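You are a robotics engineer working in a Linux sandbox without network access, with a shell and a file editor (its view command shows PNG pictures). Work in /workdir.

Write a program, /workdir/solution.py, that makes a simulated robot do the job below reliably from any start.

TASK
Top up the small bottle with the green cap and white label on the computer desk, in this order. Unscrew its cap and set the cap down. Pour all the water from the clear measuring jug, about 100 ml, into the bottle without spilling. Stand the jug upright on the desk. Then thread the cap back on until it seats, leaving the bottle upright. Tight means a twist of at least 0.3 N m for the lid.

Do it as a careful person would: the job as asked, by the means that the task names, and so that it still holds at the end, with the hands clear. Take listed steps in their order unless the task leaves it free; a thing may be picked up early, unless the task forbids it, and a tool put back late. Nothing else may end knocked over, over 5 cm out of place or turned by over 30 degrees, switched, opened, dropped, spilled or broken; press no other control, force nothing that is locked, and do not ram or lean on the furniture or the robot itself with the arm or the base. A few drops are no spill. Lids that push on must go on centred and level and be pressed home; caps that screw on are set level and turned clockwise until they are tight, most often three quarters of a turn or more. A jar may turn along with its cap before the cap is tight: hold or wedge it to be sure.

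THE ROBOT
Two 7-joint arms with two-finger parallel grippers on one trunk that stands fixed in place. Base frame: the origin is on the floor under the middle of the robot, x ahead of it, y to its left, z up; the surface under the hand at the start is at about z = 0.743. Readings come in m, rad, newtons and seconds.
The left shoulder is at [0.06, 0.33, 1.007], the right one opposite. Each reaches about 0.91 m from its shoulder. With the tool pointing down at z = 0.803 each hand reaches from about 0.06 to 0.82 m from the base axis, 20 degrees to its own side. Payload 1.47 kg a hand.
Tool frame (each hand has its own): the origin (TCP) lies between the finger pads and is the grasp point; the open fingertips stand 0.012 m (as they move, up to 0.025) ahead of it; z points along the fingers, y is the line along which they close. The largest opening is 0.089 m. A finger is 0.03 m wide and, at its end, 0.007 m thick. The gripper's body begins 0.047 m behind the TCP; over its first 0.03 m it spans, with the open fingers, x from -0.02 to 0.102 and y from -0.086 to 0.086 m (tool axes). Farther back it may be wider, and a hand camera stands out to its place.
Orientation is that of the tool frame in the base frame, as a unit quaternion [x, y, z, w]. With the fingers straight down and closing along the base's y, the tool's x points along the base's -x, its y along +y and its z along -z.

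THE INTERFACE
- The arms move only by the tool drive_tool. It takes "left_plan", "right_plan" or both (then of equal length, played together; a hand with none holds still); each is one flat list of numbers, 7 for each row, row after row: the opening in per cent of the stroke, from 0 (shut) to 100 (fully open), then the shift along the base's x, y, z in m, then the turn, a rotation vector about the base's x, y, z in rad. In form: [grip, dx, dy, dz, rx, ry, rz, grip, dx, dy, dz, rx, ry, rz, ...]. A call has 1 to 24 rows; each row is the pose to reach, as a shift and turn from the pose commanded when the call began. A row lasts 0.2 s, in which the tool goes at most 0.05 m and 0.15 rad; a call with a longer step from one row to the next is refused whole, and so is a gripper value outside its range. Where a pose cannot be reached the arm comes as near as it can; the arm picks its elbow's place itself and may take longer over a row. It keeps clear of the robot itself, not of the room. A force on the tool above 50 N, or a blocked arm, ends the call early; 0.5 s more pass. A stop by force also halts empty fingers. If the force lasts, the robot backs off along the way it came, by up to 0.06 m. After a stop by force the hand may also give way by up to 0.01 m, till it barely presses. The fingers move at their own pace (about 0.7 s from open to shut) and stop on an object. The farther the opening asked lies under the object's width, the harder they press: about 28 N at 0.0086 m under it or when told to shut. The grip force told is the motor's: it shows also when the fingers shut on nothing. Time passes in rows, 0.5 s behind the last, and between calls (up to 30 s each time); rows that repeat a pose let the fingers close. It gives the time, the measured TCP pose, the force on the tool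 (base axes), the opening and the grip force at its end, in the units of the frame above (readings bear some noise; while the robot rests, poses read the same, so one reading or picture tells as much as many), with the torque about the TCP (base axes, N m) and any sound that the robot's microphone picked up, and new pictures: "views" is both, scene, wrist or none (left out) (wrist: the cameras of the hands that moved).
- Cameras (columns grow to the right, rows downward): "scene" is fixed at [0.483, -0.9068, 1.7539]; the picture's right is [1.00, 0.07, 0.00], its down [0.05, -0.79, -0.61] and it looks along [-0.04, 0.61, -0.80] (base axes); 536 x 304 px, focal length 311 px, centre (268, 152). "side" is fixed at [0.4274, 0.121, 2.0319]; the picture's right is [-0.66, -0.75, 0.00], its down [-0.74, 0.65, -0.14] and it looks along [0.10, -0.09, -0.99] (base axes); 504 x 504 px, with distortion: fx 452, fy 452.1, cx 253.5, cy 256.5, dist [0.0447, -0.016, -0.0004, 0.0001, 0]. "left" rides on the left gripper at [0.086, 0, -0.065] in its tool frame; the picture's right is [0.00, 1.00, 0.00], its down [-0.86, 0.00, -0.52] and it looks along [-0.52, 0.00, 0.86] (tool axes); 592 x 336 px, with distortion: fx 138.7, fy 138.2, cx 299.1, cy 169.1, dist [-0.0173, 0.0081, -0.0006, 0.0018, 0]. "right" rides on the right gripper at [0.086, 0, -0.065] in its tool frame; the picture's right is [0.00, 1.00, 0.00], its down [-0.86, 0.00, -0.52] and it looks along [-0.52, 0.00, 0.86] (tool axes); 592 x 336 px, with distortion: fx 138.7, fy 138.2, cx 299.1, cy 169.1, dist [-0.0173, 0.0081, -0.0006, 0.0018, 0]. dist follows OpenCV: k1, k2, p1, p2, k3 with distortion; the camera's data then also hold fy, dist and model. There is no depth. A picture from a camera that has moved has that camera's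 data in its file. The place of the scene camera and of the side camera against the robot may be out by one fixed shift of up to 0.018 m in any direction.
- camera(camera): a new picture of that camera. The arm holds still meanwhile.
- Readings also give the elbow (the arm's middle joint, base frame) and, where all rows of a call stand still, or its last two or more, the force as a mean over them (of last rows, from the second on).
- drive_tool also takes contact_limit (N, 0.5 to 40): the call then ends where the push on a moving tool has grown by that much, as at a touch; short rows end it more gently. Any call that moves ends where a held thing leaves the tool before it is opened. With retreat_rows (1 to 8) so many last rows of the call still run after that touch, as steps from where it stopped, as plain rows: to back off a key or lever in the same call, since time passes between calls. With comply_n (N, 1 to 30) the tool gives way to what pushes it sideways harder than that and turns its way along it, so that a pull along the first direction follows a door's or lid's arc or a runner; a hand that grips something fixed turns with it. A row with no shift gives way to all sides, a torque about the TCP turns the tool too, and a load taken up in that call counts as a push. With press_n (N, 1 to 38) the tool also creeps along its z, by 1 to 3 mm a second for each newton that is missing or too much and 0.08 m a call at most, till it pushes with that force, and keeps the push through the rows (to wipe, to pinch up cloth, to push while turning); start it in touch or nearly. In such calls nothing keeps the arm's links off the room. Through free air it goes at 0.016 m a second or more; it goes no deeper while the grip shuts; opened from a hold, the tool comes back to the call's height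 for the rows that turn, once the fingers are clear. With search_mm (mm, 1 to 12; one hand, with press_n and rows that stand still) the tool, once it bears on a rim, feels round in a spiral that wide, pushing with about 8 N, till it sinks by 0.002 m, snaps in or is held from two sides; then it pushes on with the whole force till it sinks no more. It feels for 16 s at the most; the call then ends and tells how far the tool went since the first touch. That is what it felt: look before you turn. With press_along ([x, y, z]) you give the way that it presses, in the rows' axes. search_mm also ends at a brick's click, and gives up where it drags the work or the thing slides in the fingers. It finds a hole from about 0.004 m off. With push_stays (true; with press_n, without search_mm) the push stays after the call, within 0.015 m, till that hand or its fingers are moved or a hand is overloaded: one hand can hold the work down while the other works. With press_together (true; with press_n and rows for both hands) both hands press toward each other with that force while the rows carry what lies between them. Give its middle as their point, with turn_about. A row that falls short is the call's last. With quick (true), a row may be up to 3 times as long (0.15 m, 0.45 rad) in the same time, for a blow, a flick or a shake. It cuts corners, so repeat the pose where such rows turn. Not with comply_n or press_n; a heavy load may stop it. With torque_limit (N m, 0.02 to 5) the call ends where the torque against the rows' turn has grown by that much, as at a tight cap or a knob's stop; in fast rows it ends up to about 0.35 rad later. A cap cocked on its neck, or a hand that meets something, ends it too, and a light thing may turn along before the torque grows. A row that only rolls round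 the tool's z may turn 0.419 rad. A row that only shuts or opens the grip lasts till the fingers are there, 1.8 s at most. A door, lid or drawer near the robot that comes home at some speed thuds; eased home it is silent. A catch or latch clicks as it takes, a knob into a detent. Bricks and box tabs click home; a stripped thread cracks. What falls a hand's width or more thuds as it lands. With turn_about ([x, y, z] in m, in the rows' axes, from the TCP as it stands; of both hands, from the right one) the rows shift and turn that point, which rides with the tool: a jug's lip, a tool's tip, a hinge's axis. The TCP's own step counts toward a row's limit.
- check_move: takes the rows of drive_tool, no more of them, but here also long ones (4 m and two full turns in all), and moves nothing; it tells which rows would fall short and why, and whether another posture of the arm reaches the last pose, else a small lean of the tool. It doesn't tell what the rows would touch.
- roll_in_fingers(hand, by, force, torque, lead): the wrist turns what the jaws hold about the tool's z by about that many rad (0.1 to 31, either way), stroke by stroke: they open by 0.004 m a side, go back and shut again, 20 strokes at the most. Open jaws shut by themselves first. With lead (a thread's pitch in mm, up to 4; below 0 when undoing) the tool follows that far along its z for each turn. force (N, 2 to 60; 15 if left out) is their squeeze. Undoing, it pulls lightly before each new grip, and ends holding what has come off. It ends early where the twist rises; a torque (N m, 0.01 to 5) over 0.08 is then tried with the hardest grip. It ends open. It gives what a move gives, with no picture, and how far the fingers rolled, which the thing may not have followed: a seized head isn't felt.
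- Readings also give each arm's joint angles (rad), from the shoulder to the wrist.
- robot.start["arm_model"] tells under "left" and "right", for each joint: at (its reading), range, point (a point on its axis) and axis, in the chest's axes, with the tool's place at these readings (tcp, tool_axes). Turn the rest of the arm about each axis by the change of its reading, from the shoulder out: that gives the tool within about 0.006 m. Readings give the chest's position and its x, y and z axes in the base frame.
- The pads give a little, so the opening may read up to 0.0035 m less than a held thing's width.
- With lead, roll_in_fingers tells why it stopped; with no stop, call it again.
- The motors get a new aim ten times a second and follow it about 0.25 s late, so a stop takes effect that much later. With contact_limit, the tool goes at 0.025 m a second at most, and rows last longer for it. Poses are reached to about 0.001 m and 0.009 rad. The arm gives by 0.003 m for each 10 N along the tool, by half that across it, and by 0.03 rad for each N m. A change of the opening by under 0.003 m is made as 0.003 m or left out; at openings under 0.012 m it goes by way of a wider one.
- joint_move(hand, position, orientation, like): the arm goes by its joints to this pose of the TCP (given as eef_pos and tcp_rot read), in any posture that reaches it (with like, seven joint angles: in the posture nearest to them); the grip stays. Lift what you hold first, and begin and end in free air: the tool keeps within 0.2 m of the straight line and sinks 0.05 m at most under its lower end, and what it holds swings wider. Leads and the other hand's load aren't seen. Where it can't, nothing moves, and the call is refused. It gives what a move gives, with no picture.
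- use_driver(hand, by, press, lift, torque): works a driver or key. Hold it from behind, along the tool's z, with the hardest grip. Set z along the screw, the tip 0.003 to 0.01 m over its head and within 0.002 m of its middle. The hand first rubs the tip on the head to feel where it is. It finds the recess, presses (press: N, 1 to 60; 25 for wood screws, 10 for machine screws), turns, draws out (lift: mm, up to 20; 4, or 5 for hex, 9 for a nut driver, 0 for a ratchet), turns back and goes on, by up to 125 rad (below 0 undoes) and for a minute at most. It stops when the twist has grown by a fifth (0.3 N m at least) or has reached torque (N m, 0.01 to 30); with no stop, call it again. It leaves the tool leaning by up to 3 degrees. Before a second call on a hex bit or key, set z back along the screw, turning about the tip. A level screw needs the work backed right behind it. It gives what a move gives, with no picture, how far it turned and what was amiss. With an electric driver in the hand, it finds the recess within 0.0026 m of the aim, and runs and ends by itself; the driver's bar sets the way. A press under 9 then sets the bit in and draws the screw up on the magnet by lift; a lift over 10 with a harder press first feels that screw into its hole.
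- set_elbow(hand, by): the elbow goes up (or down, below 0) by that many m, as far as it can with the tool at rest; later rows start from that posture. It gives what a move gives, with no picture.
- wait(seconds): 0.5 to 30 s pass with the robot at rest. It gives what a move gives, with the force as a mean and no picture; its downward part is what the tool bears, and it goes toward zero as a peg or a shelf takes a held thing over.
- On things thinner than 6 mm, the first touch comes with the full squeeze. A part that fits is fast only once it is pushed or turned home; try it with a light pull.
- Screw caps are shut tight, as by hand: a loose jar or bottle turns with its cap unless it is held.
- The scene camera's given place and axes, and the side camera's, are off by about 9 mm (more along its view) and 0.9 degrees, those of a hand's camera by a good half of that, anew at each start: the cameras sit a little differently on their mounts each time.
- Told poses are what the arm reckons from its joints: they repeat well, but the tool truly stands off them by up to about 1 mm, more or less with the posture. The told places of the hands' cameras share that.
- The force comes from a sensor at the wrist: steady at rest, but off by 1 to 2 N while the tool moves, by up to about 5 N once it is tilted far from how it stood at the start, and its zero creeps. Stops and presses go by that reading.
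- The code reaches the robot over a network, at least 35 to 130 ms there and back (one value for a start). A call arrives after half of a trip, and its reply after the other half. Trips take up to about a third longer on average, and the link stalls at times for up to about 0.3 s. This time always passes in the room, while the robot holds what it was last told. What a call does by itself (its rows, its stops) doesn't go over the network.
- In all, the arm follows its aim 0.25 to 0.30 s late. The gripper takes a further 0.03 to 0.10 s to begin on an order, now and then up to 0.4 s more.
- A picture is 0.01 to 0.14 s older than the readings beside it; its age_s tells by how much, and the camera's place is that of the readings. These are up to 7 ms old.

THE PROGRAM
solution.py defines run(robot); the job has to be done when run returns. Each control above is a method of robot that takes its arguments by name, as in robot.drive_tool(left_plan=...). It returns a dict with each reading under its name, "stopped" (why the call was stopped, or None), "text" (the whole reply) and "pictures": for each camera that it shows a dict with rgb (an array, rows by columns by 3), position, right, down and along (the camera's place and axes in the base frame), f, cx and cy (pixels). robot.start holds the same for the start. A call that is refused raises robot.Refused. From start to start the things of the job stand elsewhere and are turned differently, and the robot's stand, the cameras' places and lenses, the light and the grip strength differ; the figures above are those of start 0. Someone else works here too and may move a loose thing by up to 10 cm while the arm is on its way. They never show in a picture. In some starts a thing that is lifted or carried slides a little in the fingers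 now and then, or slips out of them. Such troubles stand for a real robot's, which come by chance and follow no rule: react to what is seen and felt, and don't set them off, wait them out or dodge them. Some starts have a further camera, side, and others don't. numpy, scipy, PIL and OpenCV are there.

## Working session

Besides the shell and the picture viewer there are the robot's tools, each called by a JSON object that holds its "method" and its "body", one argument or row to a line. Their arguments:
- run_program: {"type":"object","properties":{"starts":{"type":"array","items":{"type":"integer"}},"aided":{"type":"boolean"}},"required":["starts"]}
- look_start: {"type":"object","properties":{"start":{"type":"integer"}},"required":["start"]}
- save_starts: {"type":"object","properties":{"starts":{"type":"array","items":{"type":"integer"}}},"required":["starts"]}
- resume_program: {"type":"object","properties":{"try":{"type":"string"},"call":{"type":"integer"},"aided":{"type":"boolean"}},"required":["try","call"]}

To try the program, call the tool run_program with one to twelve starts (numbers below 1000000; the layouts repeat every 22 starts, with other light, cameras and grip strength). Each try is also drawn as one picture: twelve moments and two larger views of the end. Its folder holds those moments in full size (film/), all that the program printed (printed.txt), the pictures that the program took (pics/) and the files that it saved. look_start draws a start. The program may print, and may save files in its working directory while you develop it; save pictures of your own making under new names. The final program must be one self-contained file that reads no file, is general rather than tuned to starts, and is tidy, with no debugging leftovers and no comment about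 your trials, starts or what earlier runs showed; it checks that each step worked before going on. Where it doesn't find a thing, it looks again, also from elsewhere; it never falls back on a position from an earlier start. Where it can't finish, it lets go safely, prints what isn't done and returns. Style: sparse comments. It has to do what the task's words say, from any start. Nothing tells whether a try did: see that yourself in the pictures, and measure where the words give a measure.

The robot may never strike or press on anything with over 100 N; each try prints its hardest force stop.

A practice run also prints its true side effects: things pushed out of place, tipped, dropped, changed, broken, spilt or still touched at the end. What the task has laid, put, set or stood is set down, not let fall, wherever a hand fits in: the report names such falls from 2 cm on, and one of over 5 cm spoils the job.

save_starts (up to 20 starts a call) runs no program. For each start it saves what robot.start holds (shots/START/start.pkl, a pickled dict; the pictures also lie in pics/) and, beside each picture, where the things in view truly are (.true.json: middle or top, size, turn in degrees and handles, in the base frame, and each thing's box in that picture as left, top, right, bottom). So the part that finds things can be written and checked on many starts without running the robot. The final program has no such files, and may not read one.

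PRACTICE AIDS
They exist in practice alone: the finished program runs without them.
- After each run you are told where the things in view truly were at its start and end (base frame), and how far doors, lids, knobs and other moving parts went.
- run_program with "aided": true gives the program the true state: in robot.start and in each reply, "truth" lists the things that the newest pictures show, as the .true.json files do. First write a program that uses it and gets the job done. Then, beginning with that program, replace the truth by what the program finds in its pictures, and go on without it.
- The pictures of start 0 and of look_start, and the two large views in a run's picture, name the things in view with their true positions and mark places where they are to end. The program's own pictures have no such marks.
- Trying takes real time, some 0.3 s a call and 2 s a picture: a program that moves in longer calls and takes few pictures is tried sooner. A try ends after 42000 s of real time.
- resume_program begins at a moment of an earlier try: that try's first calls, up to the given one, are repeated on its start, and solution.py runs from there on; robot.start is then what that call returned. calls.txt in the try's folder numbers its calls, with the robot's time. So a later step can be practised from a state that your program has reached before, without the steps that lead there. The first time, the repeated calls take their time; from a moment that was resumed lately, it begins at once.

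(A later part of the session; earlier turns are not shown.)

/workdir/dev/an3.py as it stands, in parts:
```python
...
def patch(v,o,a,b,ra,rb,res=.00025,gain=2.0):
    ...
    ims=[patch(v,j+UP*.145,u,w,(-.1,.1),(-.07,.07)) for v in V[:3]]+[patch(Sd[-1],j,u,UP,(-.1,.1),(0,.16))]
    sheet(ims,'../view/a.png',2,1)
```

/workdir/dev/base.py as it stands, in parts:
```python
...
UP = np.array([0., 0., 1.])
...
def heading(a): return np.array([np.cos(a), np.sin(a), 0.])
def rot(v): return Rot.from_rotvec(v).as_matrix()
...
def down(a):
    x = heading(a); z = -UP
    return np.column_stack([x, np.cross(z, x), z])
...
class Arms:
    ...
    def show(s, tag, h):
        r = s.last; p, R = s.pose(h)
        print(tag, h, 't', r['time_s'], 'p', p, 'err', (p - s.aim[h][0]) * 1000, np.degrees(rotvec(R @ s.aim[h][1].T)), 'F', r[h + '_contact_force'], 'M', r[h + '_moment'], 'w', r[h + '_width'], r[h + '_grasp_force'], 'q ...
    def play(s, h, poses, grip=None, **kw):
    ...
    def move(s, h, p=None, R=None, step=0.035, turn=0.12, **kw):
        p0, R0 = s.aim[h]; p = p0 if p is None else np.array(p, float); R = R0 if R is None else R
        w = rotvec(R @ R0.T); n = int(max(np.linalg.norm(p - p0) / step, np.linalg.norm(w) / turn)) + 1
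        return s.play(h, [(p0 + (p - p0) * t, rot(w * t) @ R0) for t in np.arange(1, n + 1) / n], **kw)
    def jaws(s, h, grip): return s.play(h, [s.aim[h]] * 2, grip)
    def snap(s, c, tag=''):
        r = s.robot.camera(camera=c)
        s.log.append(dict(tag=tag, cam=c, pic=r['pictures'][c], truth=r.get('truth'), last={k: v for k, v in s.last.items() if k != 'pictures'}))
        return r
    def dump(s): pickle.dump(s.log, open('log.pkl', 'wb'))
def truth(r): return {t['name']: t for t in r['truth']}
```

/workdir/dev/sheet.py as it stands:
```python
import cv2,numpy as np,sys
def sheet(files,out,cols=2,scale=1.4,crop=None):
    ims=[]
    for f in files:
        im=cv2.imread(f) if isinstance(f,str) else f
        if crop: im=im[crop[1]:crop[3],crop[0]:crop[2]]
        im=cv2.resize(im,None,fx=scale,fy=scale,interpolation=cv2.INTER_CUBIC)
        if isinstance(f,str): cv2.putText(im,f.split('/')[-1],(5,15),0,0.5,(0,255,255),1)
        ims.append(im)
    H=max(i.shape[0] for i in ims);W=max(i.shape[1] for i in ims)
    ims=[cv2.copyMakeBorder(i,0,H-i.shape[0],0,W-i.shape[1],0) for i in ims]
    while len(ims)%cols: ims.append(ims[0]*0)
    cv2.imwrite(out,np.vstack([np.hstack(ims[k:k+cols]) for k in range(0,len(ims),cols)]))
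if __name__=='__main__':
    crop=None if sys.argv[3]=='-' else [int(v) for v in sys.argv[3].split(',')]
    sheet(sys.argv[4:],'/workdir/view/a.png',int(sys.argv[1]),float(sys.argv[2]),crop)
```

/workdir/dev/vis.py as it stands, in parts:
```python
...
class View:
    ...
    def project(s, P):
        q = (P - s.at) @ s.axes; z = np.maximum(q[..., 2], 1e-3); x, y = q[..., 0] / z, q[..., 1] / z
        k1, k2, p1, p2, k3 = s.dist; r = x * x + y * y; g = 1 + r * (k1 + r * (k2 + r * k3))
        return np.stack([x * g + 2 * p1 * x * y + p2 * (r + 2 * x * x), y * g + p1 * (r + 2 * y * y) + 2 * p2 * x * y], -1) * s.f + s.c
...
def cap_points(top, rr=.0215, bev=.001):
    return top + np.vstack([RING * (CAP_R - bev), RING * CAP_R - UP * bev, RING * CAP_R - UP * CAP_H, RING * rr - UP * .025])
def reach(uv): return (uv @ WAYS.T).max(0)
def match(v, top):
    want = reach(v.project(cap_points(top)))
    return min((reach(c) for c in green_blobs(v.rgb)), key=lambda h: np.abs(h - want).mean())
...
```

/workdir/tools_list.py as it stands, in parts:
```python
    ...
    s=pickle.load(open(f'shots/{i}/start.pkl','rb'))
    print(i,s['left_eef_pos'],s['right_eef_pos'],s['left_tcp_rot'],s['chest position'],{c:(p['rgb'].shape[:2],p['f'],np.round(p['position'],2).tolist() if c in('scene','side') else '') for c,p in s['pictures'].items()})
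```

View /workdir/view/a.png

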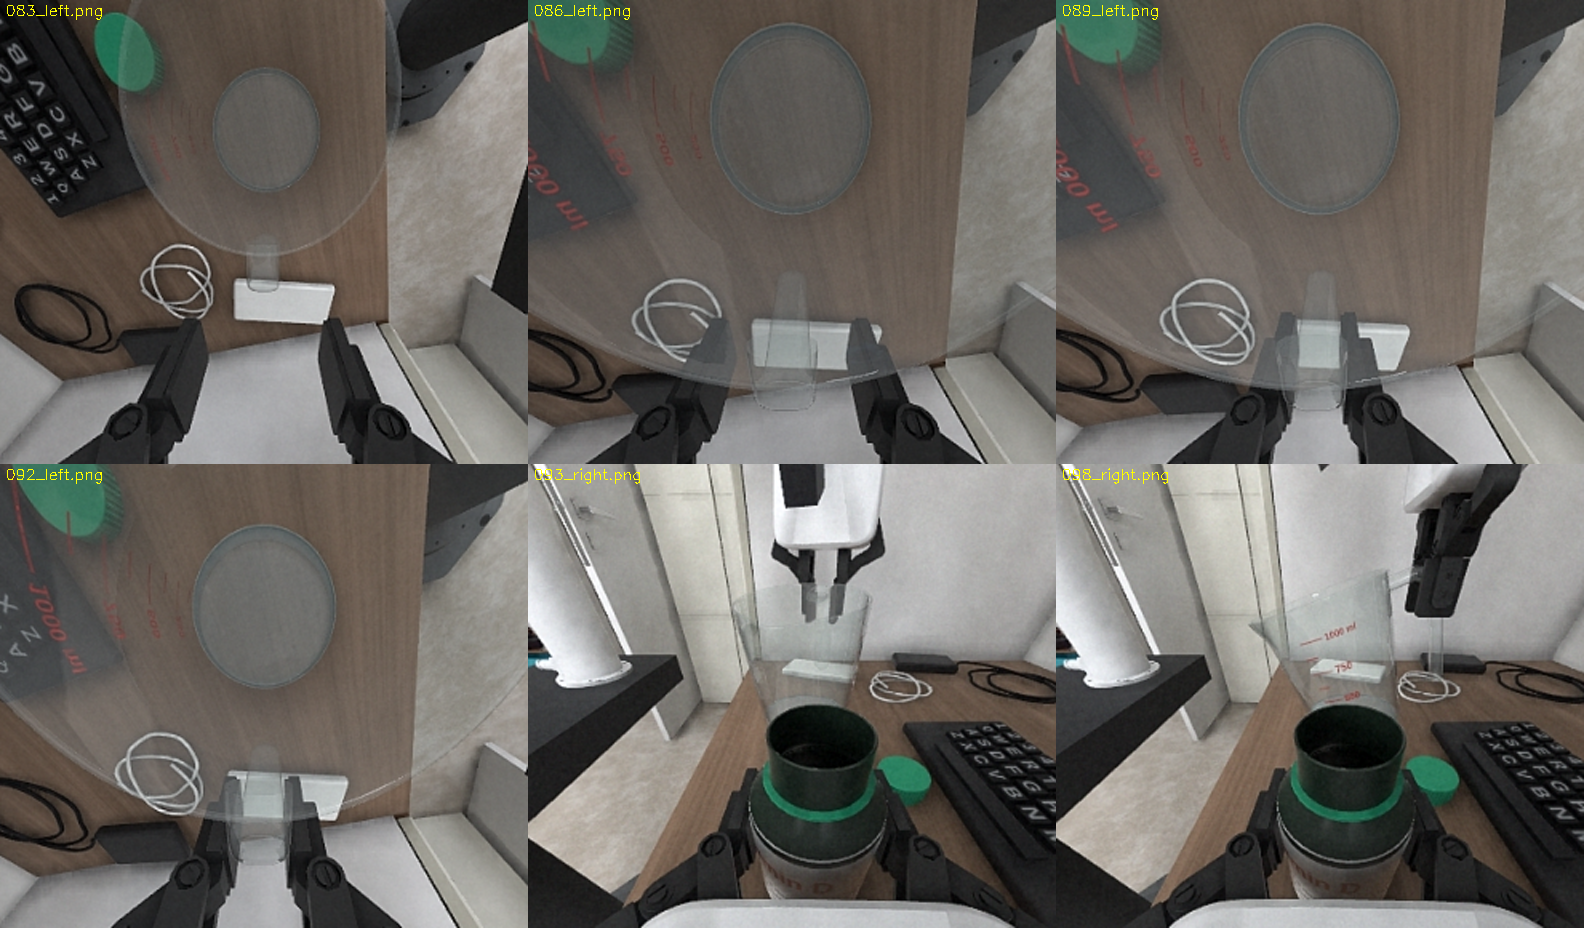

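```bash
cd /workdir
cat > dev/tail.py <<'E'
_run = run
def run(robot):
    try: _run(robot)
    finally: print(' ' * 3000)
E
cat > dev/e5.py <<'E'
def run(robot):
    A = Arms(robot)
    def jug():
        t = truth(robot.check_move(left_plan=[A.grip['left'], 0, 0, 0, 0, 0, 0]))['measuring jug']; y = np.radians(t['yaw']); j = np.array(t['centre']) - heading(y) * .014; j[2] = .743
        return j, y, t['tilt']
    try:
        A.snap('left')
        for kind, r, z, ang in [('h', .077, .122, 0), ('h', .077, .130, 0), ('h', .082, .114, 0), ('h', .097, .112, 0), ('w', .057, .134, -40), ('w', .057, .134, -90)]:
            j, y, _ = jug(); ya = y + np.radians(ang)
            g = j + heading(ya) * r + UP * z; R = down(y + np.pi) if kind == 'h' else down(ya + 1.5 * np.pi)
            A.move('left', [g[0], g[1], .93], R, grip=50 if kind == 'h' else 30)
            A.move('left', g, contact_limit=4); A.jaws('left', 30 if kind == 'h' else 14); A.jaws('left', 0)
            print(kind, r, z, ang, 'w', A.last['left_width'], A.last['left_eef_pos'], A.last['left_mean force'])
            g = A.aim['left'][0]
            A.move('left', g + UP * .008, step=.003); A.play('left', [A.aim['left']] * 8)
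            ax = np.cross(UP, -heading(y))
            print('   lifted', A.last['left_mean force'], round(np.array(A.last['left_moment']) @ ax, 2), jug()[2])
            out = []
            for k in range(1, 8):
                A.play('left', [(g + UP * .008, rot(ax * .025 * k) @ R)] * 3); out.append((A.last['left_mean force'][2], round(float(np.array(A.last['left_moment']) @ ax), 2), jug()[2]))
                if out[-1][0] > 12: break
            print('   ', out)
            A.snap('right'); A.move('left', g + UP * .003, rot(ax * .025 * max(k - 3, 0)) @ R, turn=.03); A.jaws('left', 50 if kind == 'h' else 30); A.move('left', [g[0], g[1], .93], R)
    finally:
        A.dump()
E
cat dev/base.py dev/e5.py dev/tail.py > solution.py; sed -n 62,70p runs/006_start5/calls.txt
```

```text
62 108.6 s camera
63 112.1 s drive_tool
64 113.3 s drive_tool
65 114.4 s drive_tool
66 114.5 s camera
67 118.3 s drive_tool
68 118.4 s camera
69 119.9 s drive_tool
70 121.1 s drive_tool
```

{"method": "resume_program", "body": {
  "try": "006_start5",
  "call": 65,
  "aided": true
}}

```text
start 5: the program ran to its end; ended at 260 s after 157 calls; force stops 0; side effects: vitamins is still touched; picture: runs/007_start5/film.png
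truly, at the start (base frame, m): vitamin bottle middle [0.488, -0.039, 0.804], turned -39.0 degrees; measuring jug middle [0.488, 0.139, 0.815], turned 74.0 degrees; desk top top [0.67, -0.09, 0.743], turned 0.0 degrees; lid middle [0.488, -0.039, 0.859], turned -39.0 degrees; laptop lid middle [0.485, -0.295, 0.761], turned to -0.0 degrees (shut 0.0, open 112.0); laptop middle [0.488, -0.295, 0.749], turned -91.0 degrees
truly, at the end (base frame, m): vitamin bottle middle [0.489, -0.039, 0.805], turned -41.0 degrees; measuring jug middle [0.519, 0.173, 0.815], turned 51.0 degrees; desk top top [0.67, -0.09, 0.743], turned 0.0 degrees; lid middle [0.577, 0.04, 0.753], turned -176.0 degrees; computer space key middle [0.635, 0.024, 0.76], slid to -0.0 (shut 0.0, open 0.003); computer m key middle [0.66, -0.023, 0.76], slid to -0.0 (shut 0.0, open 0.003); computer n key middle [0.659, -0.003, 0.76], slid to -0.0 (shut 0.0, open 0.003); computer b key middle [0.659, 0.017, 0.76], slid to -0.0 (shut 0.0, open 0.003); computer v key middle [0.658, 0.037, 0.76], slid to -0.0 (shut 0.0, open 0.003); computer k key middle [0.681, -0.037, 0.76], slid to -0.0 (shut 0.0, open 0.003); computer keyboard middle [0.678, -0.05, 0.75], turned -89.0 degrees; computer j key middle [0.68, -0.017, 0.76], slid to -0.0 (shut 0.0, open 0.003); computer l key middle [0.681, -0.057, 0.76], slid to -0.0 (shut 0.0, open 0.003); computer c key middle [0.658, 0.057, 0.76], slid to -0.0 (shut 0.0, open 0.003); computer h key middle [0.68, 0.003, 0.76], slid to -0.0 (shut 0.0, open 0.003); computer z key middle [0.657, 0.097, 0.76], slid to -0.0 (shut 0.0, open 0.003)
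truly, parts that move: laptop lid turns from 0 (shut) to 112 (open) degrees: -0 at the start, -0 to -0 on the way, -0 at the end; computer number pad 0 key slides from 0 (shut) to 3 (open) mm: -0 at the start, -0 to -0 on the way, -0 at the end; computer number pad 1 key slides from 0 (shut) to 3 (open) mm: -0 at the start, -0 to -0 on the way, -0 at the end; computer number pad 2 key slides from 0 (shut) to 3 (open) mm: -0 at the start, -0 to -0 on the way, -0 at the end; computer number pad 3 key slides from 0 (shut) to 3 (open) mm: -0 at the start, -0 to -0 on the way, -0 at the end; computer enter key slides from 0 (shut) to 3 (open) mm: -0 at the start, -0 to -0 on the way, -0 at the end; computer number pad 4 key slides from 0 (shut) to 3 (open) mm: -0 at the start, -0 to -0 on the way, -0 at the end; computer number pad 5 key slides from 0 (shut) to 3 (open) mm: -0 at the start, -0 to -0 on the way, -0 at the end
```

```bash
cd /workdir; cat > dev/p.sh <<'E'
d=$(ls -d /workdir/runs/* | tail -1); echo $d; cut -c1-${1:-330} $d/printed.txt | sed 's/ el \[[^]]*\]//; s/  */ /g'
E
bash dev/p.sh
```

```text
/workdir/runs/007_start5
h 0.077 0.122 0 w 0.0215 [0.5055, 0.1996, 0.8658] [0.01, 0.1, 0.22]
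 lifted [-0.05, 0.16, -2.67] 0.18 0
 [(-2.71, 0.17, 2), (-2.71, 0.19, 3), (-1.47, -0.03, 4), (-0.06, -0.24, 4), (1.72, -0.65, 5), (3.98, -0.87, 5), (2.7, -0.5, 5)]
h 0.077 0.13 0 w 0.0215 [0.5067, 0.204, 0.8731] [0.27, -0.02, -0.15]
 lifted [0.12, 0.19, -2.96] 0.16 0
 [(-2.84, 0.17, 2), (-2.95, 0.16, 3), (-1.48, -0.04, 4), (-0.11, -0.13, 4), (-0.58, -0.18, 5), (1.42, -0.46, 5), (1.59, -0.17, 5)]
h 0.082 0.114 0 w 0.0218 [0.5091, 0.2132, 0.8578] [0.02, 0.13, -0.2]
 lifted [-0.02, 0.66, -1.91] 0.05 3
 [(-0.85, -0.13, 3), (-0.98, -0.11, 3), (-1.13, -0.11, 3), (-0.6, -0.11, 4), (-0.76, -0.14, 4), (-0.68, -0.14, 4), (-0.86, -0.12, 4)]
h 0.097 0.112 0 w 0.0218 [0.5159, 0.231, 0.855] [0.12, 0.29, -0.2]
 lifted [0.01, 0.68, -1.72] 0.07 3
 [(-0.62, -0.1, 4), (-0.76, -0.14, 4), (-0.67, -0.13, 4), (-0.81, -0.14, 4), (-0.71, -0.06, 4), (-0.4, -0.08, 4), (-0.52, -0.14, 4)]
w 0.057 0.134 -40 w 0.0059 [0.5354, 0.1726, 0.8795] [-0.45, -0.19, 2.71]
 lifted [0.17, 0.15, -2.97] 0.07 4
 [(-1.65, -0.01, 5), (-0.15, -0.2, 5), (1.87, -0.47, 6), (3.42, -0.7, 6), (5.25, -0.88, 7), (5.93, -0.95, 8), (7.29, -1.12, 8)]
w 0.057 0.134 -90 w 0.0059 [0.5503, 0.1289, 0.8792] [-0.8, 0.49, 2.61]
 lifted [0.17, 0.0, -3.0] -0.02 4
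 [(-2.94, -0.04, 4), (-2.99, -0.03, 5), (-2.73, -0.04, 6), (-1.95, -0.09, 7), (0.12, -0.15, 8), (-0.01, -0.21, 8), (0.21, -0.23, 10)]
 
```

```bash
cd /workdir; cat > dev/e5.py <<'E'
def run(robot):
    A = Arms(robot)
    def jug():
        t = truth(robot.check_move(left_plan=[A.grip['left'], 0, 0, 0, 0, 0, 0]))['measuring jug']; y = np.radians(t['yaw']); j = np.array(t['centre']) - heading(y) * .014; j[2] = .743
        return j, y, t['tilt']
    try:
        A.snap('left')
        for z in (.119, .125, .131, .139):
          for r in (.076, .079, .082, .086):
            j, y, _ = jug()
            g = j + heading(y) * r + UP * z; R = down(y + np.pi)
            A.move('left', [g[0], g[1], .92], R, grip=50)
            A.move('left', g, contact_limit=4); A.jaws('left', 30); A.jaws('left', 0)
            p = np.array(A.last['left_eef_pos']) - jug()[0]
            print(r, z, 'real', round(p @ heading(y), 4), round(p[2], 4), 'w', A.last['left_width'], end=' ')
            g = A.aim['left'][0]
            A.play('left', [(g + UP * .002, R)] + [(g + UP * .004, R)] * 8)
            ax = np.cross(UP, -heading(y))
            print('lifted', A.last['left_mean force'][2], round(np.array(A.last['left_moment']) @ ax, 2), jug()[2], end=' ')
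            out = []
            for k in range(2, 8):
                A.play('left', [(g + UP * .004, rot(ax * .02 * k) @ R)] * 2); out.append((round(float(np.array(A.last['left_moment']) @ ax), 2), jug()[2]))
                if out[-1][0] < -.6: break
            print(out)
            A.move('left', g + UP * .002, rot(ax * max(.02 * k - .05, 0)) @ R, turn=.03); A.jaws('left', 50); A.move('left', [g[0], g[1], .92], R)
        j, y, _ = jug(); g = j + heading(y) * .077 + UP * .125; R = down(y + np.pi)
        A.move('left', [g[0], g[1], .92], R); A.move('left', g, contact_limit=4); A.jaws('left', 30); A.jaws('left', 0)
        A.move('left', g + UP * .04, step=.01); A.move('left', [.56, .1, .93], down(np.pi + .2), step=.02, turn=.08); A.play('left', [A.aim['left']] * 4); print(truth(A.snap('right', 'side'))['measuring jug'])
        A.move('left', [.62, .09, .93], down(np.pi + .2), step=.02, turn=.08); A.play('left', [A.aim['left']] * 4); print(truth(A.snap('right', 'side'))['measuring jug']); A.snap('left')
    finally:
        A.dump()
E
cat dev/base.py dev/e5.py dev/tail.py > solution.py
```

```text
(no output)
```

{"method": "resume_program", "body": {
  "try": "006_start5",
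  "call": 65,
  "aided": true
}}

```text
start 5: the program ran to its end; ended at 435 s after 380 calls; force stops 0; side effects: vitamins is still touched; water jug is still touched; picture: runs/008_start5/film.png
truly, at the start (base frame, m): vitamin bottle middle [0.488, -0.039, 0.804], turned -39.0 degrees; measuring jug middle [0.488, 0.139, 0.815], turned 74.0 degrees; desk top top [0.67, -0.09, 0.743], turned 0.0 degrees; lid middle [0.488, -0.039, 0.859], turned -39.0 degrees; laptop lid middle [0.485, -0.295, 0.761], turned to -0.0 degrees (shut 0.0, open 112.0); laptop middle [0.488, -0.295, 0.749], turned -91.0 degrees
truly, at the end (base frame, m): vitamin bottle middle [0.489, -0.039, 0.805], turned -42.0 degrees; measuring jug middle [0.559, 0.077, 0.876], turned 11.0 degrees; desk top top [0.67, -0.09, 0.743], turned 0.0 degrees; lid middle [0.577, 0.04, 0.753], turned -176.0 degrees; computer space key middle [0.635, 0.024, 0.76], slid to -0.0 (shut 0.0, open 0.003); computer z key middle [0.657, 0.097, 0.76], slid to -0.0 (shut 0.0, open 0.003); computer x key middle [0.658, 0.077, 0.76], slid to -0.0 (shut 0.0, open 0.003); computer c key middle [0.658, 0.057, 0.76], slid to -0.0 (shut 0.0, open 0.003); computer m key middle [0.66, -0.023, 0.76], slid to -0.0 (shut 0.0, open 0.003); computer s key middle [0.679, 0.083, 0.76], slid to -0.0 (shut 0.0, open 0.003); computer a key middle [0.678, 0.103, 0.76], slid to -0.0 (shut 0.0, open 0.003); computer n key middle [0.659, -0.003, 0.76], slid to -0.0 (shut 0.0, open 0.003); computer d key middle [0.679, 0.063, 0.76], slid to -0.0 (shut 0.0, open 0.003); computer v key middle [0.658, 0.037, 0.76], slid to -0.0 (shut 0.0, open 0.003); computer f key middle [0.679, 0.043, 0.76], slid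 to -0.0 (shut 0.0, open 0.003); computer b key middle [0.659, 0.017, 0.76], slid to -0.0 (shut 0.0, open 0.003)
truly, parts that move: laptop lid turns from 0 (shut) to 112 (open) degrees: -0 at the start, -0 to -0 on the way, -0 at the end; computer space key slides from 0 (shut) to 3 (open) mm: -0 at the start, -0 to -0 on the way, -0 at the end; computer m key slides from 0 (shut) to 3 (open) mm: -0 at the start, -0 to -0 on the way, -0 at the end; computer n key slides from 0 (shut) to 3 (open) mm: -0 at the start, -0 to -0 on the way, -0 at the end; computer b key slides from 0 (shut) to 3 (open) mm: -0 at the start, -0 to -0 on the way, -0 at the end; computer v key slides from 0 (shut) to 3 (open) mm: -0 at the start, -0 to -0 on the way, -0 at the end; computer k key slides from 0 (shut) to 3 (open) mm: -0 at the start, -0 to -0 on the way, -0 at the end; computer j key slides from 0 (shut) to 3 (open) mm: -0 at the start, -0 to -0 on the way, -0 at the end
```

```bash
cd /workdir; bash dev/p.sh; cd dev; cat > an5.py <<'E'
from an3 import *
log=pickle.load(open('../runs/004_start5/log.pkl','rb'))
pics=[l['pic'] for l in log if l['tag'] in('cal','held','profile') and l['cam']=='right']
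top=np.array([.4876,-.0394,.869]);H=[match(View(p),top) for p in pics]
x=least_squares(lambda x:np.concatenate([(reach(View(p,x).project(cap_points(top)))+.2-h)/.5 for p,h in zip(pics,H)]+[x[:3]/.006,x[3:]/.008]),np.zeros(6),x_scale=.001).x;print(x)
log=pickle.load(open('../runs/008_start5/log.pkl','rb'));ims=[]
for l in log:
    if l['tag']=='side':
        R=Rot.from_quat(l['last']['left_tcp_rot']).as_matrix();p=np.array(l['last']['left_eef_pos'])
        ims.append(patch(View(l['pic'],x),p+R[:,0]*.077+R[:,2]*.125,-R[:,0],-R[:,2],(-.08,.12),(-.01,.16),gain=1.6))
sheet(ims,'../view/a.png',2,1)
E
python3 an5.py
```

```text
/workdir/runs/008_start5
0.076 0.119 real 0.0758 0.1198 w 0.0211 lifted -2.69 0.17 0 [(-0.13, 2), (-0.32, 2), (-0.31, 2), (-0.33, 2), (-0.69, 3)]
0.079 0.119 real 0.0796 0.1192 w 0.0218 lifted -2.14 0.09 2 [(-0.04, 2), (-0.11, 2), (0.03, 2), (-0.13, 2), (-0.15, 2), (-0.11, 2)]
0.082 0.119 real 0.0827 0.1189 w 0.0218 lifted -1.78 -0.0 2 [(-0.13, 2), (-0.12, 2), (-0.17, 2), (-0.09, 2), (-0.14, 3), (-0.14, 3)]
0.086 0.119 real 0.0865 0.1193 w 0.0218 lifted -2.15 0.08 1 [(-0.05, 2), (-0.07, 2), (-0.17, 2), (-0.23, 2), (-0.16, 2), (-0.2, 2)]
0.076 0.125 real 0.0755 0.125 w 0.0211 lifted -2.91 0.15 0 [(0.06, 2), (-0.27, 2), (-0.32, 3), (-0.31, 3), (-0.29, 3), (-0.57, 3)]
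0.079 0.125 real 0.0792 0.1253 w 0.0218 lifted -1.94 0.01 1 [(-0.13, 2), (-0.17, 2), (-0.1, 2), (-0.14, 2), (-0.13, 3), (-0.1, 3)]
0.082 0.125 real 0.0817 0.1251 w 0.0218 lifted -1.99 0.08 2 [(-0.18, 2), (-0.14, 2), (-0.12, 2), (-0.16, 2), (-0.11, 3), (-0.12, 3)]
0.086 0.125 real 0.0863 0.1252 w 0.0218 lifted -1.84 0.07 2 [(-0.14, 2), (-0.14, 2), (-0.13, 2), (-0.16, 2), (-0.14, 2), (-0.12, 2)]
0.076 0.131 real 0.0755 0.1311 w 0.0215 lifted -2.86 0.17 0 [(0.05, 2), (-0.35, 2), (-0.3, 2), (-0.31, 3), (-0.2, 3), (-0.22, 3)]
0.079 0.131 real 0.0793 0.1315 w 0.0218 lifted -1.66 0.06 2 [(-0.04, 2), (-0.09, 2), (-0.09, 2), (-0.06, 2), (-0.05, 2), (-0.04, 3)]
0.082 0.131 real 0.0824 0.1317 w 0.0218 lifted -1.67 0.09 1 [(-0.08, 2), (-0.03, 2), (-0.05, 2), (-0.02, 2), (-0.07, 2), (-0.06, 2)]
0.086 0.131 real 0.0863 0.1314 w 0.0218 lifted -2.19 0.14 1 [(-0.13, 2), (-0.06, 2), (-0.08, 2), (-0.05, 2), (-0.1, 2), (-0.05, 2)]
0.076 0.139 real 0.0766 0.1391 w 0.0215 lifted -2.98 0.24 1 [(0.01, 2), (-0.19, 2), (-0.07, 2), (-0.11, 2), (-0.05, 2), (-0.09, 3)]
0.079 0.139 real 0.0793 0.1389 w 0.0218 lifted -2.35 0.13 2 [(-0.04, 2), (-0.09, 2), (-0.05, 2), (-0.08, 3), (-0.02, 3), (-0.07, 3)]
0.082 0.139 real 0.0827 0.139 w 0.0218 lifted -1.63 0.08 2 [(-0.06, 2), (-0.12, 2), (-0.15, 2), (-0.13, 2), (-0.09, 2), (-0.11, 2)]
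0.086 0.139 real 0.087 0.1394 w 0.0218 lifted -2.65 0.22 1 [(-0.02, 2), (-0.08, 2), (-0.07, 2), (-0.03, 2), (-0.13, 2), (-0.03, 2)]
{'name': 'measuring jug', 'centre': [0.499, 0.088, 0.876], 'size': [0.173, 0.12, 0.145], 'yaw': 12.0, 'tilt': 1, 'foot_top_z': [0.803, 0.95], 'handles': [[0.577, 0.104, 0.885]]}
{'name': 'measuring jug', 'centre': [0.559, 0.077, 0.876], 'size': [0.173, 0.12, 0.145], 'yaw': 11.0, 'tilt': 1, 'foot_top_z': [0.802, 0.95], 'handles': [[0.637, 0.093, 0.885]]}
 
[ 3.6 -4.2  7.8] [ 0.13 -0.06 -0.02] [ 0.4875 -0.0395  0.1123] [0.14 0.42 0.32 0.42]
[-0.0076 -0.0005 -0.0129  0.0031 -0.0102 -0.0064]
```

View /workdir/view/a.png

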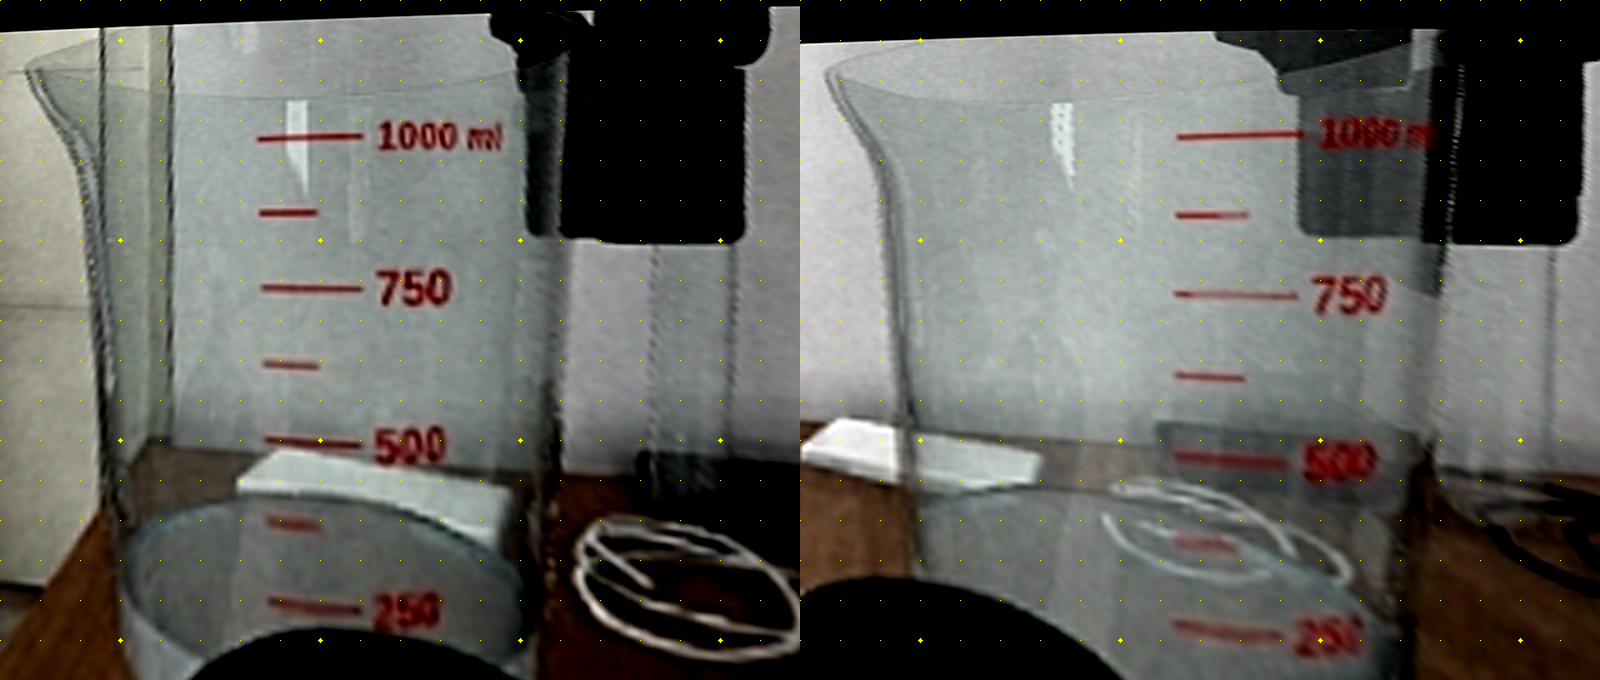

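```bash
cd /workdir
cat > dev/e5.py <<'E'
def run(robot):
    A = Arms(robot)
    def jug():
        t = truth(robot.check_move(left_plan=[A.grip['left'], 0, 0, 0, 0, 0, 0]))['measuring jug']; y = np.radians(t['yaw']); j = np.array(t['centre']) - heading(y) * .014; j[2] = .743
        return j, y, t['tilt']
    try:
        A.snap('left')
        for z, lean, side in ((.132, 0, 0), (.126, 0, 0), (.120, 0, 0), (.114, 0, 0), (.126, .04, 0), (.126, -.04, 0), (.126, 0, .005)):
            j, y, _ = jug(); r = .078; ax = np.cross(UP, -heading(y))
            g = j + heading(y) * r + UP * z + ax * side; R = rot(ax * lean) @ down(y + np.pi / 2)
            A.move('left', [g[0], g[1], .925], R, grip=75)
            A.move('left', g, contact_limit=4); A.jaws('left', 56); A.jaws('left', 0)
            j2, y2, t2 = jug(); p = np.array(A.last['left_eef_pos']) - j2
            print(z, lean, side, 'real', round(p @ heading(y), 4), round(p[2], 4), round(np.degrees(y2 - y)), t2, 'w', A.last['left_width'], A.last['left_mean force'][2], end=' ')
            g = A.aim['left'][0]
            A.play('left', [(g + UP * .002, R)] + [(g + UP * .004, R)] * 8)
            print('lifted', A.last['left_mean force'][2], round(np.array(A.last['left_moment']) @ ax, 2), jug()[2], end=' ')
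            out = []
            for k in range(2, 8):
                A.play('left', [(g + UP * .004, rot(ax * .02 * k) @ R)] * 2); out.append((round(float(np.array(A.last['left_moment']) @ ax), 2), jug()[2]))
                if out[-1][0] < -.9: break
            print(out)
            A.move('left', g + UP * .001, R, turn=.03); A.jaws('left', 75); A.move('left', [g[0], g[1], .925], R)
        j, y, _ = jug(); g = j + heading(y) * .078 + UP * .124; R = down(y + np.pi / 2)
        A.move('left', [g[0], g[1], .925], R); A.play('left', [A.aim['left']] * 2); A.snap('left', 'pre'); A.move('left', g, contact_limit=4); A.jaws('left', 56); A.jaws('left', 0); A.snap('left', 'shut')
        A.move('left', g + UP * .04, step=.01); A.play('left', [A.aim['left']] * 4); print(truth(A.snap('left', 'held'))['measuring jug'])
    finally:
        A.dump()
E
cat dev/base.py dev/e5.py dev/tail.py > solution.py
```

```text
(no output)
```

{"method": "resume_program", "body": {
  "try": "006_start5",
  "call": 65,
  "aided": true
}}

```text
start 5: the program ran to its end; ended at 252 s after 145 calls; force stops 0; side effects: vitamins is still touched; water jug is still touched; picture: runs/009_start5/film.png
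truly, at the start (base frame, m): vitamin bottle middle [0.488, -0.039, 0.804], turned -39.0 degrees; measuring jug middle [0.488, 0.139, 0.815], turned 74.0 degrees; desk top top [0.67, -0.09, 0.743], turned 0.0 degrees; lid middle [0.488, -0.039, 0.859], turned -39.0 degrees; laptop lid middle [0.485, -0.295, 0.761], turned to -0.0 degrees (shut 0.0, open 112.0); laptop middle [0.488, -0.295, 0.749], turned -91.0 degrees
truly, at the end (base frame, m): vitamin bottle middle [0.489, -0.039, 0.805], turned -41.0 degrees; measuring jug middle [0.493, 0.158, 0.856], turned 73.0 degrees; desk top top [0.67, -0.09, 0.743], turned 0.0 degrees; lid middle [0.577, 0.04, 0.753], turned -176.0 degrees; computer space key middle [0.635, 0.024, 0.76], slid to -0.0 (shut 0.0, open 0.003); computer m key middle [0.66, -0.023, 0.76], slid to -0.0 (shut 0.0, open 0.003); computer n key middle [0.659, -0.003, 0.76], slid to -0.0 (shut 0.0, open 0.003); computer b key middle [0.659, 0.017, 0.76], slid to -0.0 (shut 0.0, open 0.003); computer v key middle [0.658, 0.037, 0.76], slid to -0.0 (shut 0.0, open 0.003); power bank middle [0.52, 0.33, 0.75], turned 70.0 degrees; computer k key middle [0.681, -0.037, 0.76], slid to -0.0 (shut 0.0, open 0.003); computer keyboard middle [0.678, -0.05, 0.75], turned -89.0 degrees; computer j key middle [0.68, -0.017, 0.76], slid to -0.0 (shut 0.0, open 0.003); computer l key middle [0.681, -0.057, 0.76], slid to -0.0 (shut 0.0, open 0.003); computer c key middle [0.658, 0.057, 0.76], slid to -0.0 (shut 0.0, open 0.003); computer h key middle [0.68, 0.003, 0.76], slid to -0.0 (shut 0.0, open 0.003)
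truly, parts that move: laptop lid turns from 0 (shut) to 112 (open) degrees: -0 at the start, -0 to -0 on the way, -0 at the end; computer space key slides from 0 (shut) to 3 (open) mm: -0 at the start, -0 to -0 on the way, -0 at the end; computer m key slides from 0 (shut) to 3 (open) mm: -0 at the start, -0 to -0 on the way, -0 at the end; computer n key slides from 0 (shut) to 3 (open) mm: -0 at the start, -0 to -0 on the way, -0 at the end; computer b key slides from 0 (shut) to 3 (open) mm: -0 at the start, -0 to -0 on the way, -0 at the end; computer v key slides from 0 (shut) to 3 (open) mm: -0 at the start, -0 to -0 on the way, -0 at the end; computer k key slides from 0 (shut) to 3 (open) mm: -0 at the start, -0 to -0 on the way, -0 at the end; computer j key slides from 0 (shut) to 3 (open) mm: -0 at the start, -0 to -0 on the way, -0 at the end
```

```bash
cd /workdir; bash dev/p.sh; cd runs/009_start5/pics;  python3 /workdir/dev/sheet.py 2 1.3 - $(ls *left.png | tail -3 | sed 2d)
```

```text
/workdir/runs/009_start5
0.132 0 0 real 0.0761 0.1329 -1 1 w 0.0492 2.5 lifted -2.81 0.18 0 [(-0.03, 2), (-0.41, 2), (-0.8, 2), (-0.77, 2), (-1.07, 2)]
0.126 0 0 real 0.0758 0.1267 0 0 w 0.0496 0.38 lifted -2.85 0.16 0 [(-0.07, 2), (-0.44, 2), (-0.95, 3)]
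0.12 0 0 real 0.0755 0.1204 0 0 w 0.05 0.07 lifted -3.04 0.17 0 [(-0.22, 2), (-0.57, 2), (-0.88, 3), (-1.23, 3)]
0.114 0 0 real 0.0757 0.114 0 1 w 0.0507 -0.3 lifted -2.98 0.16 1 [(0.16, 1), (-0.22, 2), (-0.61, 2), (-0.94, 3)]
0.126 0.04 0 real 0.0759 0.1267 -1 1 w 0.0503 0.02 lifted -3.05 0.14 1 [(0.08, 1), (-0.17, 2), (-0.67, 2), (-0.89, 2), (-1.0, 3)]
0.126 -0.04 0 real 0.0767 0.1266 0 1 w 0.0492 0.17 lifted -2.87 0.17 0 [(-0.01, 2), (-0.43, 2), (-0.81, 2), (-0.99, 2)]
0.126 0 0.005 real 0.0752 0.1269 3 0 w 0.0492 0.41 lifted -3.05 0.16 0 [(-0.24, 2), (-0.66, 2), (-1.06, 3)]
{'name': 'measuring jug', 'centre': [0.493, 0.158, 0.856], 'size': [0.173, 0.12, 0.145], 'yaw': 73.0, 'tilt': 1, 'foot_top_z': [0.782, 0.931], 'handles': [[0.518, 0.235, 0.862]]}
 
```

View /workdir/view/a.png

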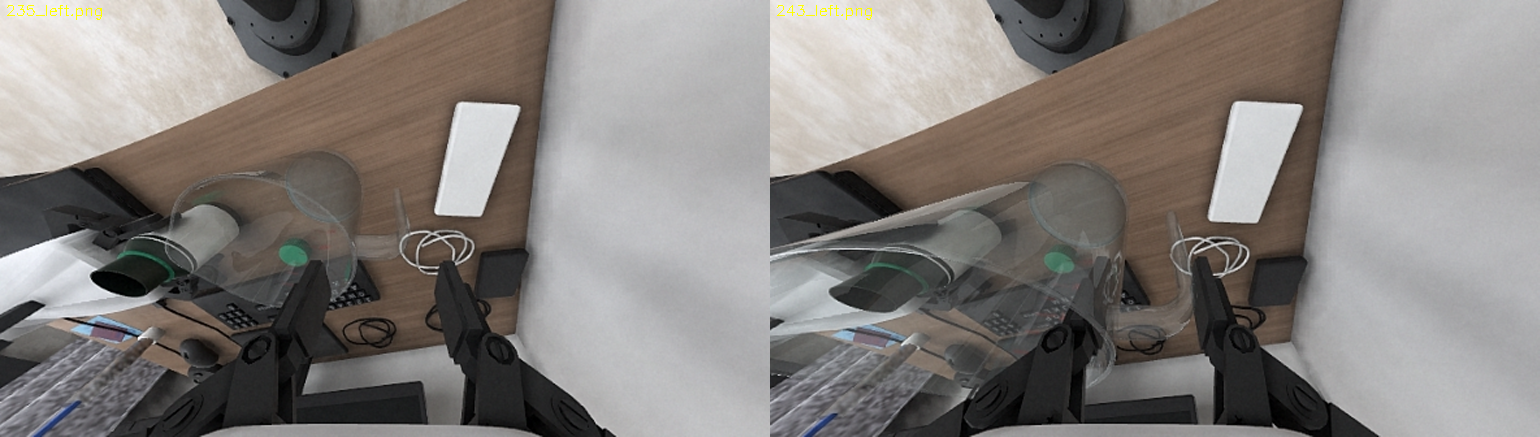

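```bash
cd /workdir
cat > dev/e6.py <<'E'
def extra(r): print('   >>', [l for l in r['text'].split('\n') if not l.startswith(('left_', 'right_', 'chest', 'time'))])
def run(robot):
    A = Arms(robot)
    def jug():
        t = truth(robot.check_move(left_plan=[A.grip['left'], 0, 0, 0, 0, 0, 0]))['measuring jug']; y = np.radians(t['yaw']); j = np.array(t['centre']) - heading(y) * .014; j[2] = .743
        return j, y, t['tilt']
    try:
        A.snap('left'); A.snap('right', 'back')
        j, y, _ = jug(); g = j + heading(y) * .076 + UP * .126; R = down(y - np.pi / 2)
        A.move('left', [g[0], g[1], .925], R, grip=75); A.move('left', g, contact_limit=4); A.jaws('left', 58); A.jaws('left', 0); A.snap('left', 'shut')
        A.move('left', g + UP * .04, step=.01)
        neck = np.array([.4886, -.0388, .866]); tipv = np.array([-.148, 0, .017])
        def pose(t, tip):
            Q = rot(np.array([0, -np.radians(t), 0])); return tip - Q @ tipv, Q @ down(1.5 * np.pi)
        A.move('left', *pose(0, neck + [0, .13, .06]), step=.02, turn=.08)
        A.last = robot.set_elbow(hand='left', by=.2); A.show('elbow', 'left'); extra(A.last)
        A.move('left', *pose(30, neck + [.005, 0, .07]), step=.02, turn=.08); A.show('30', 'left')
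        A.play('left', [pose(t, neck + [.005, 0, .07 - (t - 30) / 30 * .052]) for t in range(33, 61, 3)]); A.show('60', 'left'); extra(A.last)
        for t in range(62, 104, 2):
            A.play('left', [pose(t - 2 + k / 4, neck + [.005, 0, .016]) for k in range(1, 9)] + [pose(t, neck + [.005, 0, .016])] * 2)
            A.snap('right', 'pour'); r = A.last
            print(t, r['left_mean force'], r['left_moment'], r['right_mean force'], r['left_joint angles'], r.get('sound'), r['stopped'])
            if t % 10 == 0: A.snap('left', 'pour')
        extra(A.last); A.snap('scene')
    finally:
        A.dump()
E
cat dev/base.py dev/e6.py dev/tail.py > solution.py
```

```text
(no output)
```

{"method": "resume_program", "body": {
  "try": "006_start5",
  "call": 65,
  "aided": true
}}

```text
start 5: the program ran to its end; ended at 195 s after 60 calls; force stops 0; side effects: water jug tipped; spilled 28 ml or g; vitamins is still touched; water jug is still touched; something was spilt; picture: runs/010_start5/film.png
truly, at the start (base frame, m): vitamin bottle middle [0.488, -0.039, 0.804], turned -39.0 degrees; measuring jug middle [0.488, 0.139, 0.815], turned 74.0 degrees; desk top top [0.67, -0.09, 0.743], turned 0.0 degrees; lid middle [0.488, -0.039, 0.859], turned -39.0 degrees; laptop lid middle [0.485, -0.295, 0.761], turned to -0.0 degrees (shut 0.0, open 112.0); laptop middle [0.488, -0.295, 0.749], turned -91.0 degrees
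truly, at the end (base frame, m): vitamin bottle middle [0.489, -0.039, 0.805], turned -41.0 degrees; measuring jug middle [0.545, -0.038, 0.982], turned -177.0 degrees; desk top top [0.67, -0.09, 0.743], turned 0.0 degrees; lid middle [0.577, 0.04, 0.753], turned -176.0 degrees; computer space key middle [0.635, 0.024, 0.76], slid to -0.0 (shut 0.0, open 0.003); computer m key middle [0.66, -0.023, 0.76], slid to -0.0 (shut 0.0, open 0.003); computer n key middle [0.659, -0.003, 0.76], slid to -0.0 (shut 0.0, open 0.003); computer b key middle [0.659, 0.017, 0.76], slid to -0.0 (shut 0.0, open 0.003); computer v key middle [0.658, 0.037, 0.76], slid to -0.0 (shut 0.0, open 0.003); computer k key middle [0.681, -0.037, 0.76], slid to -0.0 (shut 0.0, open 0.003); computer keyboard middle [0.678, -0.05, 0.75], turned -89.0 degrees; computer j key middle [0.68, -0.017, 0.76], slid to -0.0 (shut 0.0, open 0.003); computer l key middle [0.681, -0.057, 0.76], slid to -0.0 (shut 0.0, open 0.003); computer c key middle [0.658, 0.057, 0.76], slid to -0.0 (shut 0.0, open 0.003); computer h key middle [0.68, 0.003, 0.76], slid to -0.0 (shut 0.0, open 0.003); computer g key middle [0.68, 0.023, 0.76], slid to -0.0 (shut 0.0, open 0.003)
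truly, parts that move: laptop lid turns from 0 (shut) to 112 (open) degrees: -0 at the start, -0 to -0 on the way, -0 at the end; computer space key slides from 0 (shut) to 3 (open) mm: -0 at the start, -0 to -0 on the way, -0 at the end; computer m key slides from 0 (shut) to 3 (open) mm: -0 at the start, -0 to -0 on the way, -0 at the end; computer n key slides from 0 (shut) to 3 (open) mm: -0 at the start, -0 to -0 on the way, -0 at the end; computer b key slides from 0 (shut) to 3 (open) mm: -0 at the start, -0 to -0 on the way, -0 at the end; computer v key slides from 0 (shut) to 3 (open) mm: -0 at the start, -0 to -0 on the way, -0 at the end; computer k key slides from 0 (shut) to 3 (open) mm: -0 at the start, -0 to -0 on the way, -0 at the end; computer j key slides from 0 (shut) to 3 (open) mm: -0 at the start, -0 to -0 on the way, -0 at the end
```

```bash
cd /workdir; bash dev/p.sh; cd runs/010_start5/pics;  python3 /workdir/dev/sheet.py 4 1.0 192,0,592,260 $(ls *right.png | tail -21 | sed -n '1p;3p;5p;7p;9p;11p;13p;15p;17p;21p')  $(ls *left.png | tail -4 | sed -n '1p;3p'); python3 -c "
import pickle
l=pickle.load(open('../log.pkl','rb'))
print([t for t in l[-8]['truth'] if 'key' not in t['name']])"
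```

```text
/workdir/runs/010_start5
elbow left t 131.4 p [0.6371 0.091 0.9098] err [ 0.5 -0.2 0.8] [ 0. 0.1621 -0.3242] F [0.1, 0.0, -2.8] M [0.02, -0.18, 0.0] w 0.0496 27.6 q [0.557, 0.59, -0.225, 1.401, 0.138, 1.168, -1.262] 
 >> ['left hand out of reach, approached as far as the arm can: row 1']
30 left t 133.9 p [ 0.6305 -0.0391 0.9951] err [ 0.2282 -0.3 -0.1776] [ 0.3187 0.5912 -0.2501] F [0.0, 0.2, -2.8] M [-0.04, -0.1, -0.01] w 0.0496 27.1 q [0.913, 0.436, -0.325, 1.571, -0.248, 0.752, -0.782] 
60 left t 136.6 p [ 0.5827 -0.0386 1.0041] err [0.3776 0.2 0.4282] [0.0998 0.671 0.1512] F [-0.6, 0.1, -3.0] M [-0.04, -0.08, -0.03] w 0.0496 27.0 q [1.382, 0.267, -0.71, 1.976, -1.333, 0.483, 0.283] 
 >> ["left joints allow a turn about the tool's z of: [3.316, -4.538]"]
62 [-0.72, 0.2, -3.3] [-0.03, -0.1, -0.04] [-1.56, -0.72, -1.27] [1.459, 0.271, -0.778, 1.995, -1.408, 0.494, 0.367] None None
64 [-0.72, 0.32, -3.33] [-0.06, -0.13, -0.07] [-1.55, -0.71, -1.33] [1.484, 0.257, -0.785, 2.011, -1.478, 0.524, 0.429] None None
66 [-0.79, 0.33, -3.29] [-0.06, -0.11, -0.08] [-1.56, -0.71, -1.31] [1.504, 0.244, -0.789, 2.025, -1.539, 0.557, 0.485] None None
68 [-0.84, 0.45, -3.41] [-0.05, -0.11, -0.08] [-1.53, -0.72, -1.33] [1.527, 0.23, -0.789, 2.046, -1.606, 0.593, 0.552] None None
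70 [-0.92, 0.37, -3.54] [-0.06, -0.15, -0.08] [-1.58, -0.72, -1.34] [1.548, 0.22, -0.787, 2.061, -1.651, 0.639, 0.595] None None
72 [-1.05, 0.41, -3.44] [-0.05, -0.12, -0.08] [-1.59, -0.72, -1.39] [1.566, 0.208, -0.784, 2.08, -1.698, 0.677, 0.642] None None
74 [-1.14, 0.43, -3.43] [-0.05, -0.14, -0.07] [-1.62, -0.74, -1.36] [1.583, 0.197, -0.78, 2.101, -1.744, 0.723, 0.684] None None
76 [-1.29, 0.44, -3.32] [-0.05, -0.15, -0.1] [-1.64, -0.75, -1.38] [1.6, 0.192, -0.773, 2.117, -1.778, 0.771, 0.721] None None
78 [-1.37, 0.49, -3.25] [-0.04, -0.15, -0.09] [-1.58, -0.75, -1.39] [1.616, 0.185, -0.766, 2.138, -1.813, 0.815, 0.763] None None
80 [-1.43, 0.55, -3.03] [-0.05, -0.16, -0.11] [-1.59, -0.75, -1.38] [1.634, 0.178, -0.759, 2.161, -1.85, 0.869, 0.798] None None
82 [-1.44, 0.48, -2.86] [-0.03, -0.17, -0.11] [-1.58, -0.75, -1.43] [1.644, 0.175, -0.752, 2.176, -1.874, 0.911, 0.822] None None
84 [-1.51, 0.4, -2.8] [-0.03, -0.15, -0.09] [-1.61, -0.73, -1.42] [1.658, 0.171, -0.744, 2.196, -1.894, 0.956, 0.852] None None
86 [-1.6, 0.43, -2.77] [-0.03, -0.17, -0.09] [-1.62, -0.75, -1.45] [1.67, 0.173, -0.737, 2.215, -1.918, 1.004, 0.885] None None
88 [-1.78, 0.5, -2.73] [-0.03, -0.18, -0.11] [-1.66, -0.74, -1.48] [1.682, 0.178, -0.728, 2.232, -1.936, 1.051, 0.913] None None
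90 [-1.81, 0.48, -2.64] [-0.03, -0.17, -0.1] [-1.66, -0.72, -1.51] [1.693, 0.182, -0.721, 2.248, -1.951, 1.096, 0.937] None None
92 [-1.98, 0.57, -2.65] [-0.03, -0.15, -0.12] [-1.67, -0.71, -1.55] [1.703, 0.194, -0.71, 2.262, -1.963, 1.147, 0.963] None None
94 [-1.97, 0.61, -2.69] [-0.02, -0.14, -0.13] [-1.68, -0.71, -1.54] [1.714, 0.202, -0.702, 2.276, -1.974, 1.189, 0.993] None None
96 [-1.93, 0.7, -2.66] [-0.01, -0.12, -0.15] [-1.7, -0.68, -1.54] [1.723, 0.215, -0.695, 2.288, -1.979, 1.23, 1.014] None None
98 [-2.18, 0.58, -2.76] [-0.01, -0.11, -0.13] [-1.68, -0.62, -1.5] [1.733, 0.225, -0.688, 2.302, -1.986, 1.274, 1.033] None None
100 [-2.28, 0.6, -2.72] [-0.01, -0.12, -0.13] [-1.67, -0.64, -1.49] [1.789, 0.257, -0.73, 2.309, -1.981, 1.306, 1.066] None None
102 [-2.3, 0.49, -2.63] [-0.01, -0.06, -0.11] [-1.72, -0.69, -1.47] [1.798, 0.271, -0.723, 2.321, -1.984, 1.347, 1.087] None None
 >> ["left joints allow a turn about the tool's z of: [4.189, -1.92]"]
 
[{'name': 'vitamin bottle', 'centre': [0.489, -0.039, 0.805], 'size': [0.062, 0.062, 0.123], 'yaw': -41.0, 'tilt': 0, 'foot_top_z': [0.743, 0.866]}, {'name': 'measuring jug', 'centre': [0.562, -0.038, 0.971], 'size': [0.173, 0.12, 0.145], 'yaw': -161.0, 'tilt': 92, 'foot_top_z': [0.882, 1.061], 'handles': [[0.552, -0.039, 1.051]]}, {'name': 'desk top', 'top': [0.67, -0.09, 0.743], 'size': [0.58, 0.98], 'yaw': 0.0}, {'name': 'lid', 'centre': [0.577, 0.04, 0.753], 'size': [0.046, 0.046, 0.02], 'yaw': -176.0, 'tilt': 0, 'foot_top_z': [0.743, 0.763]}]
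```

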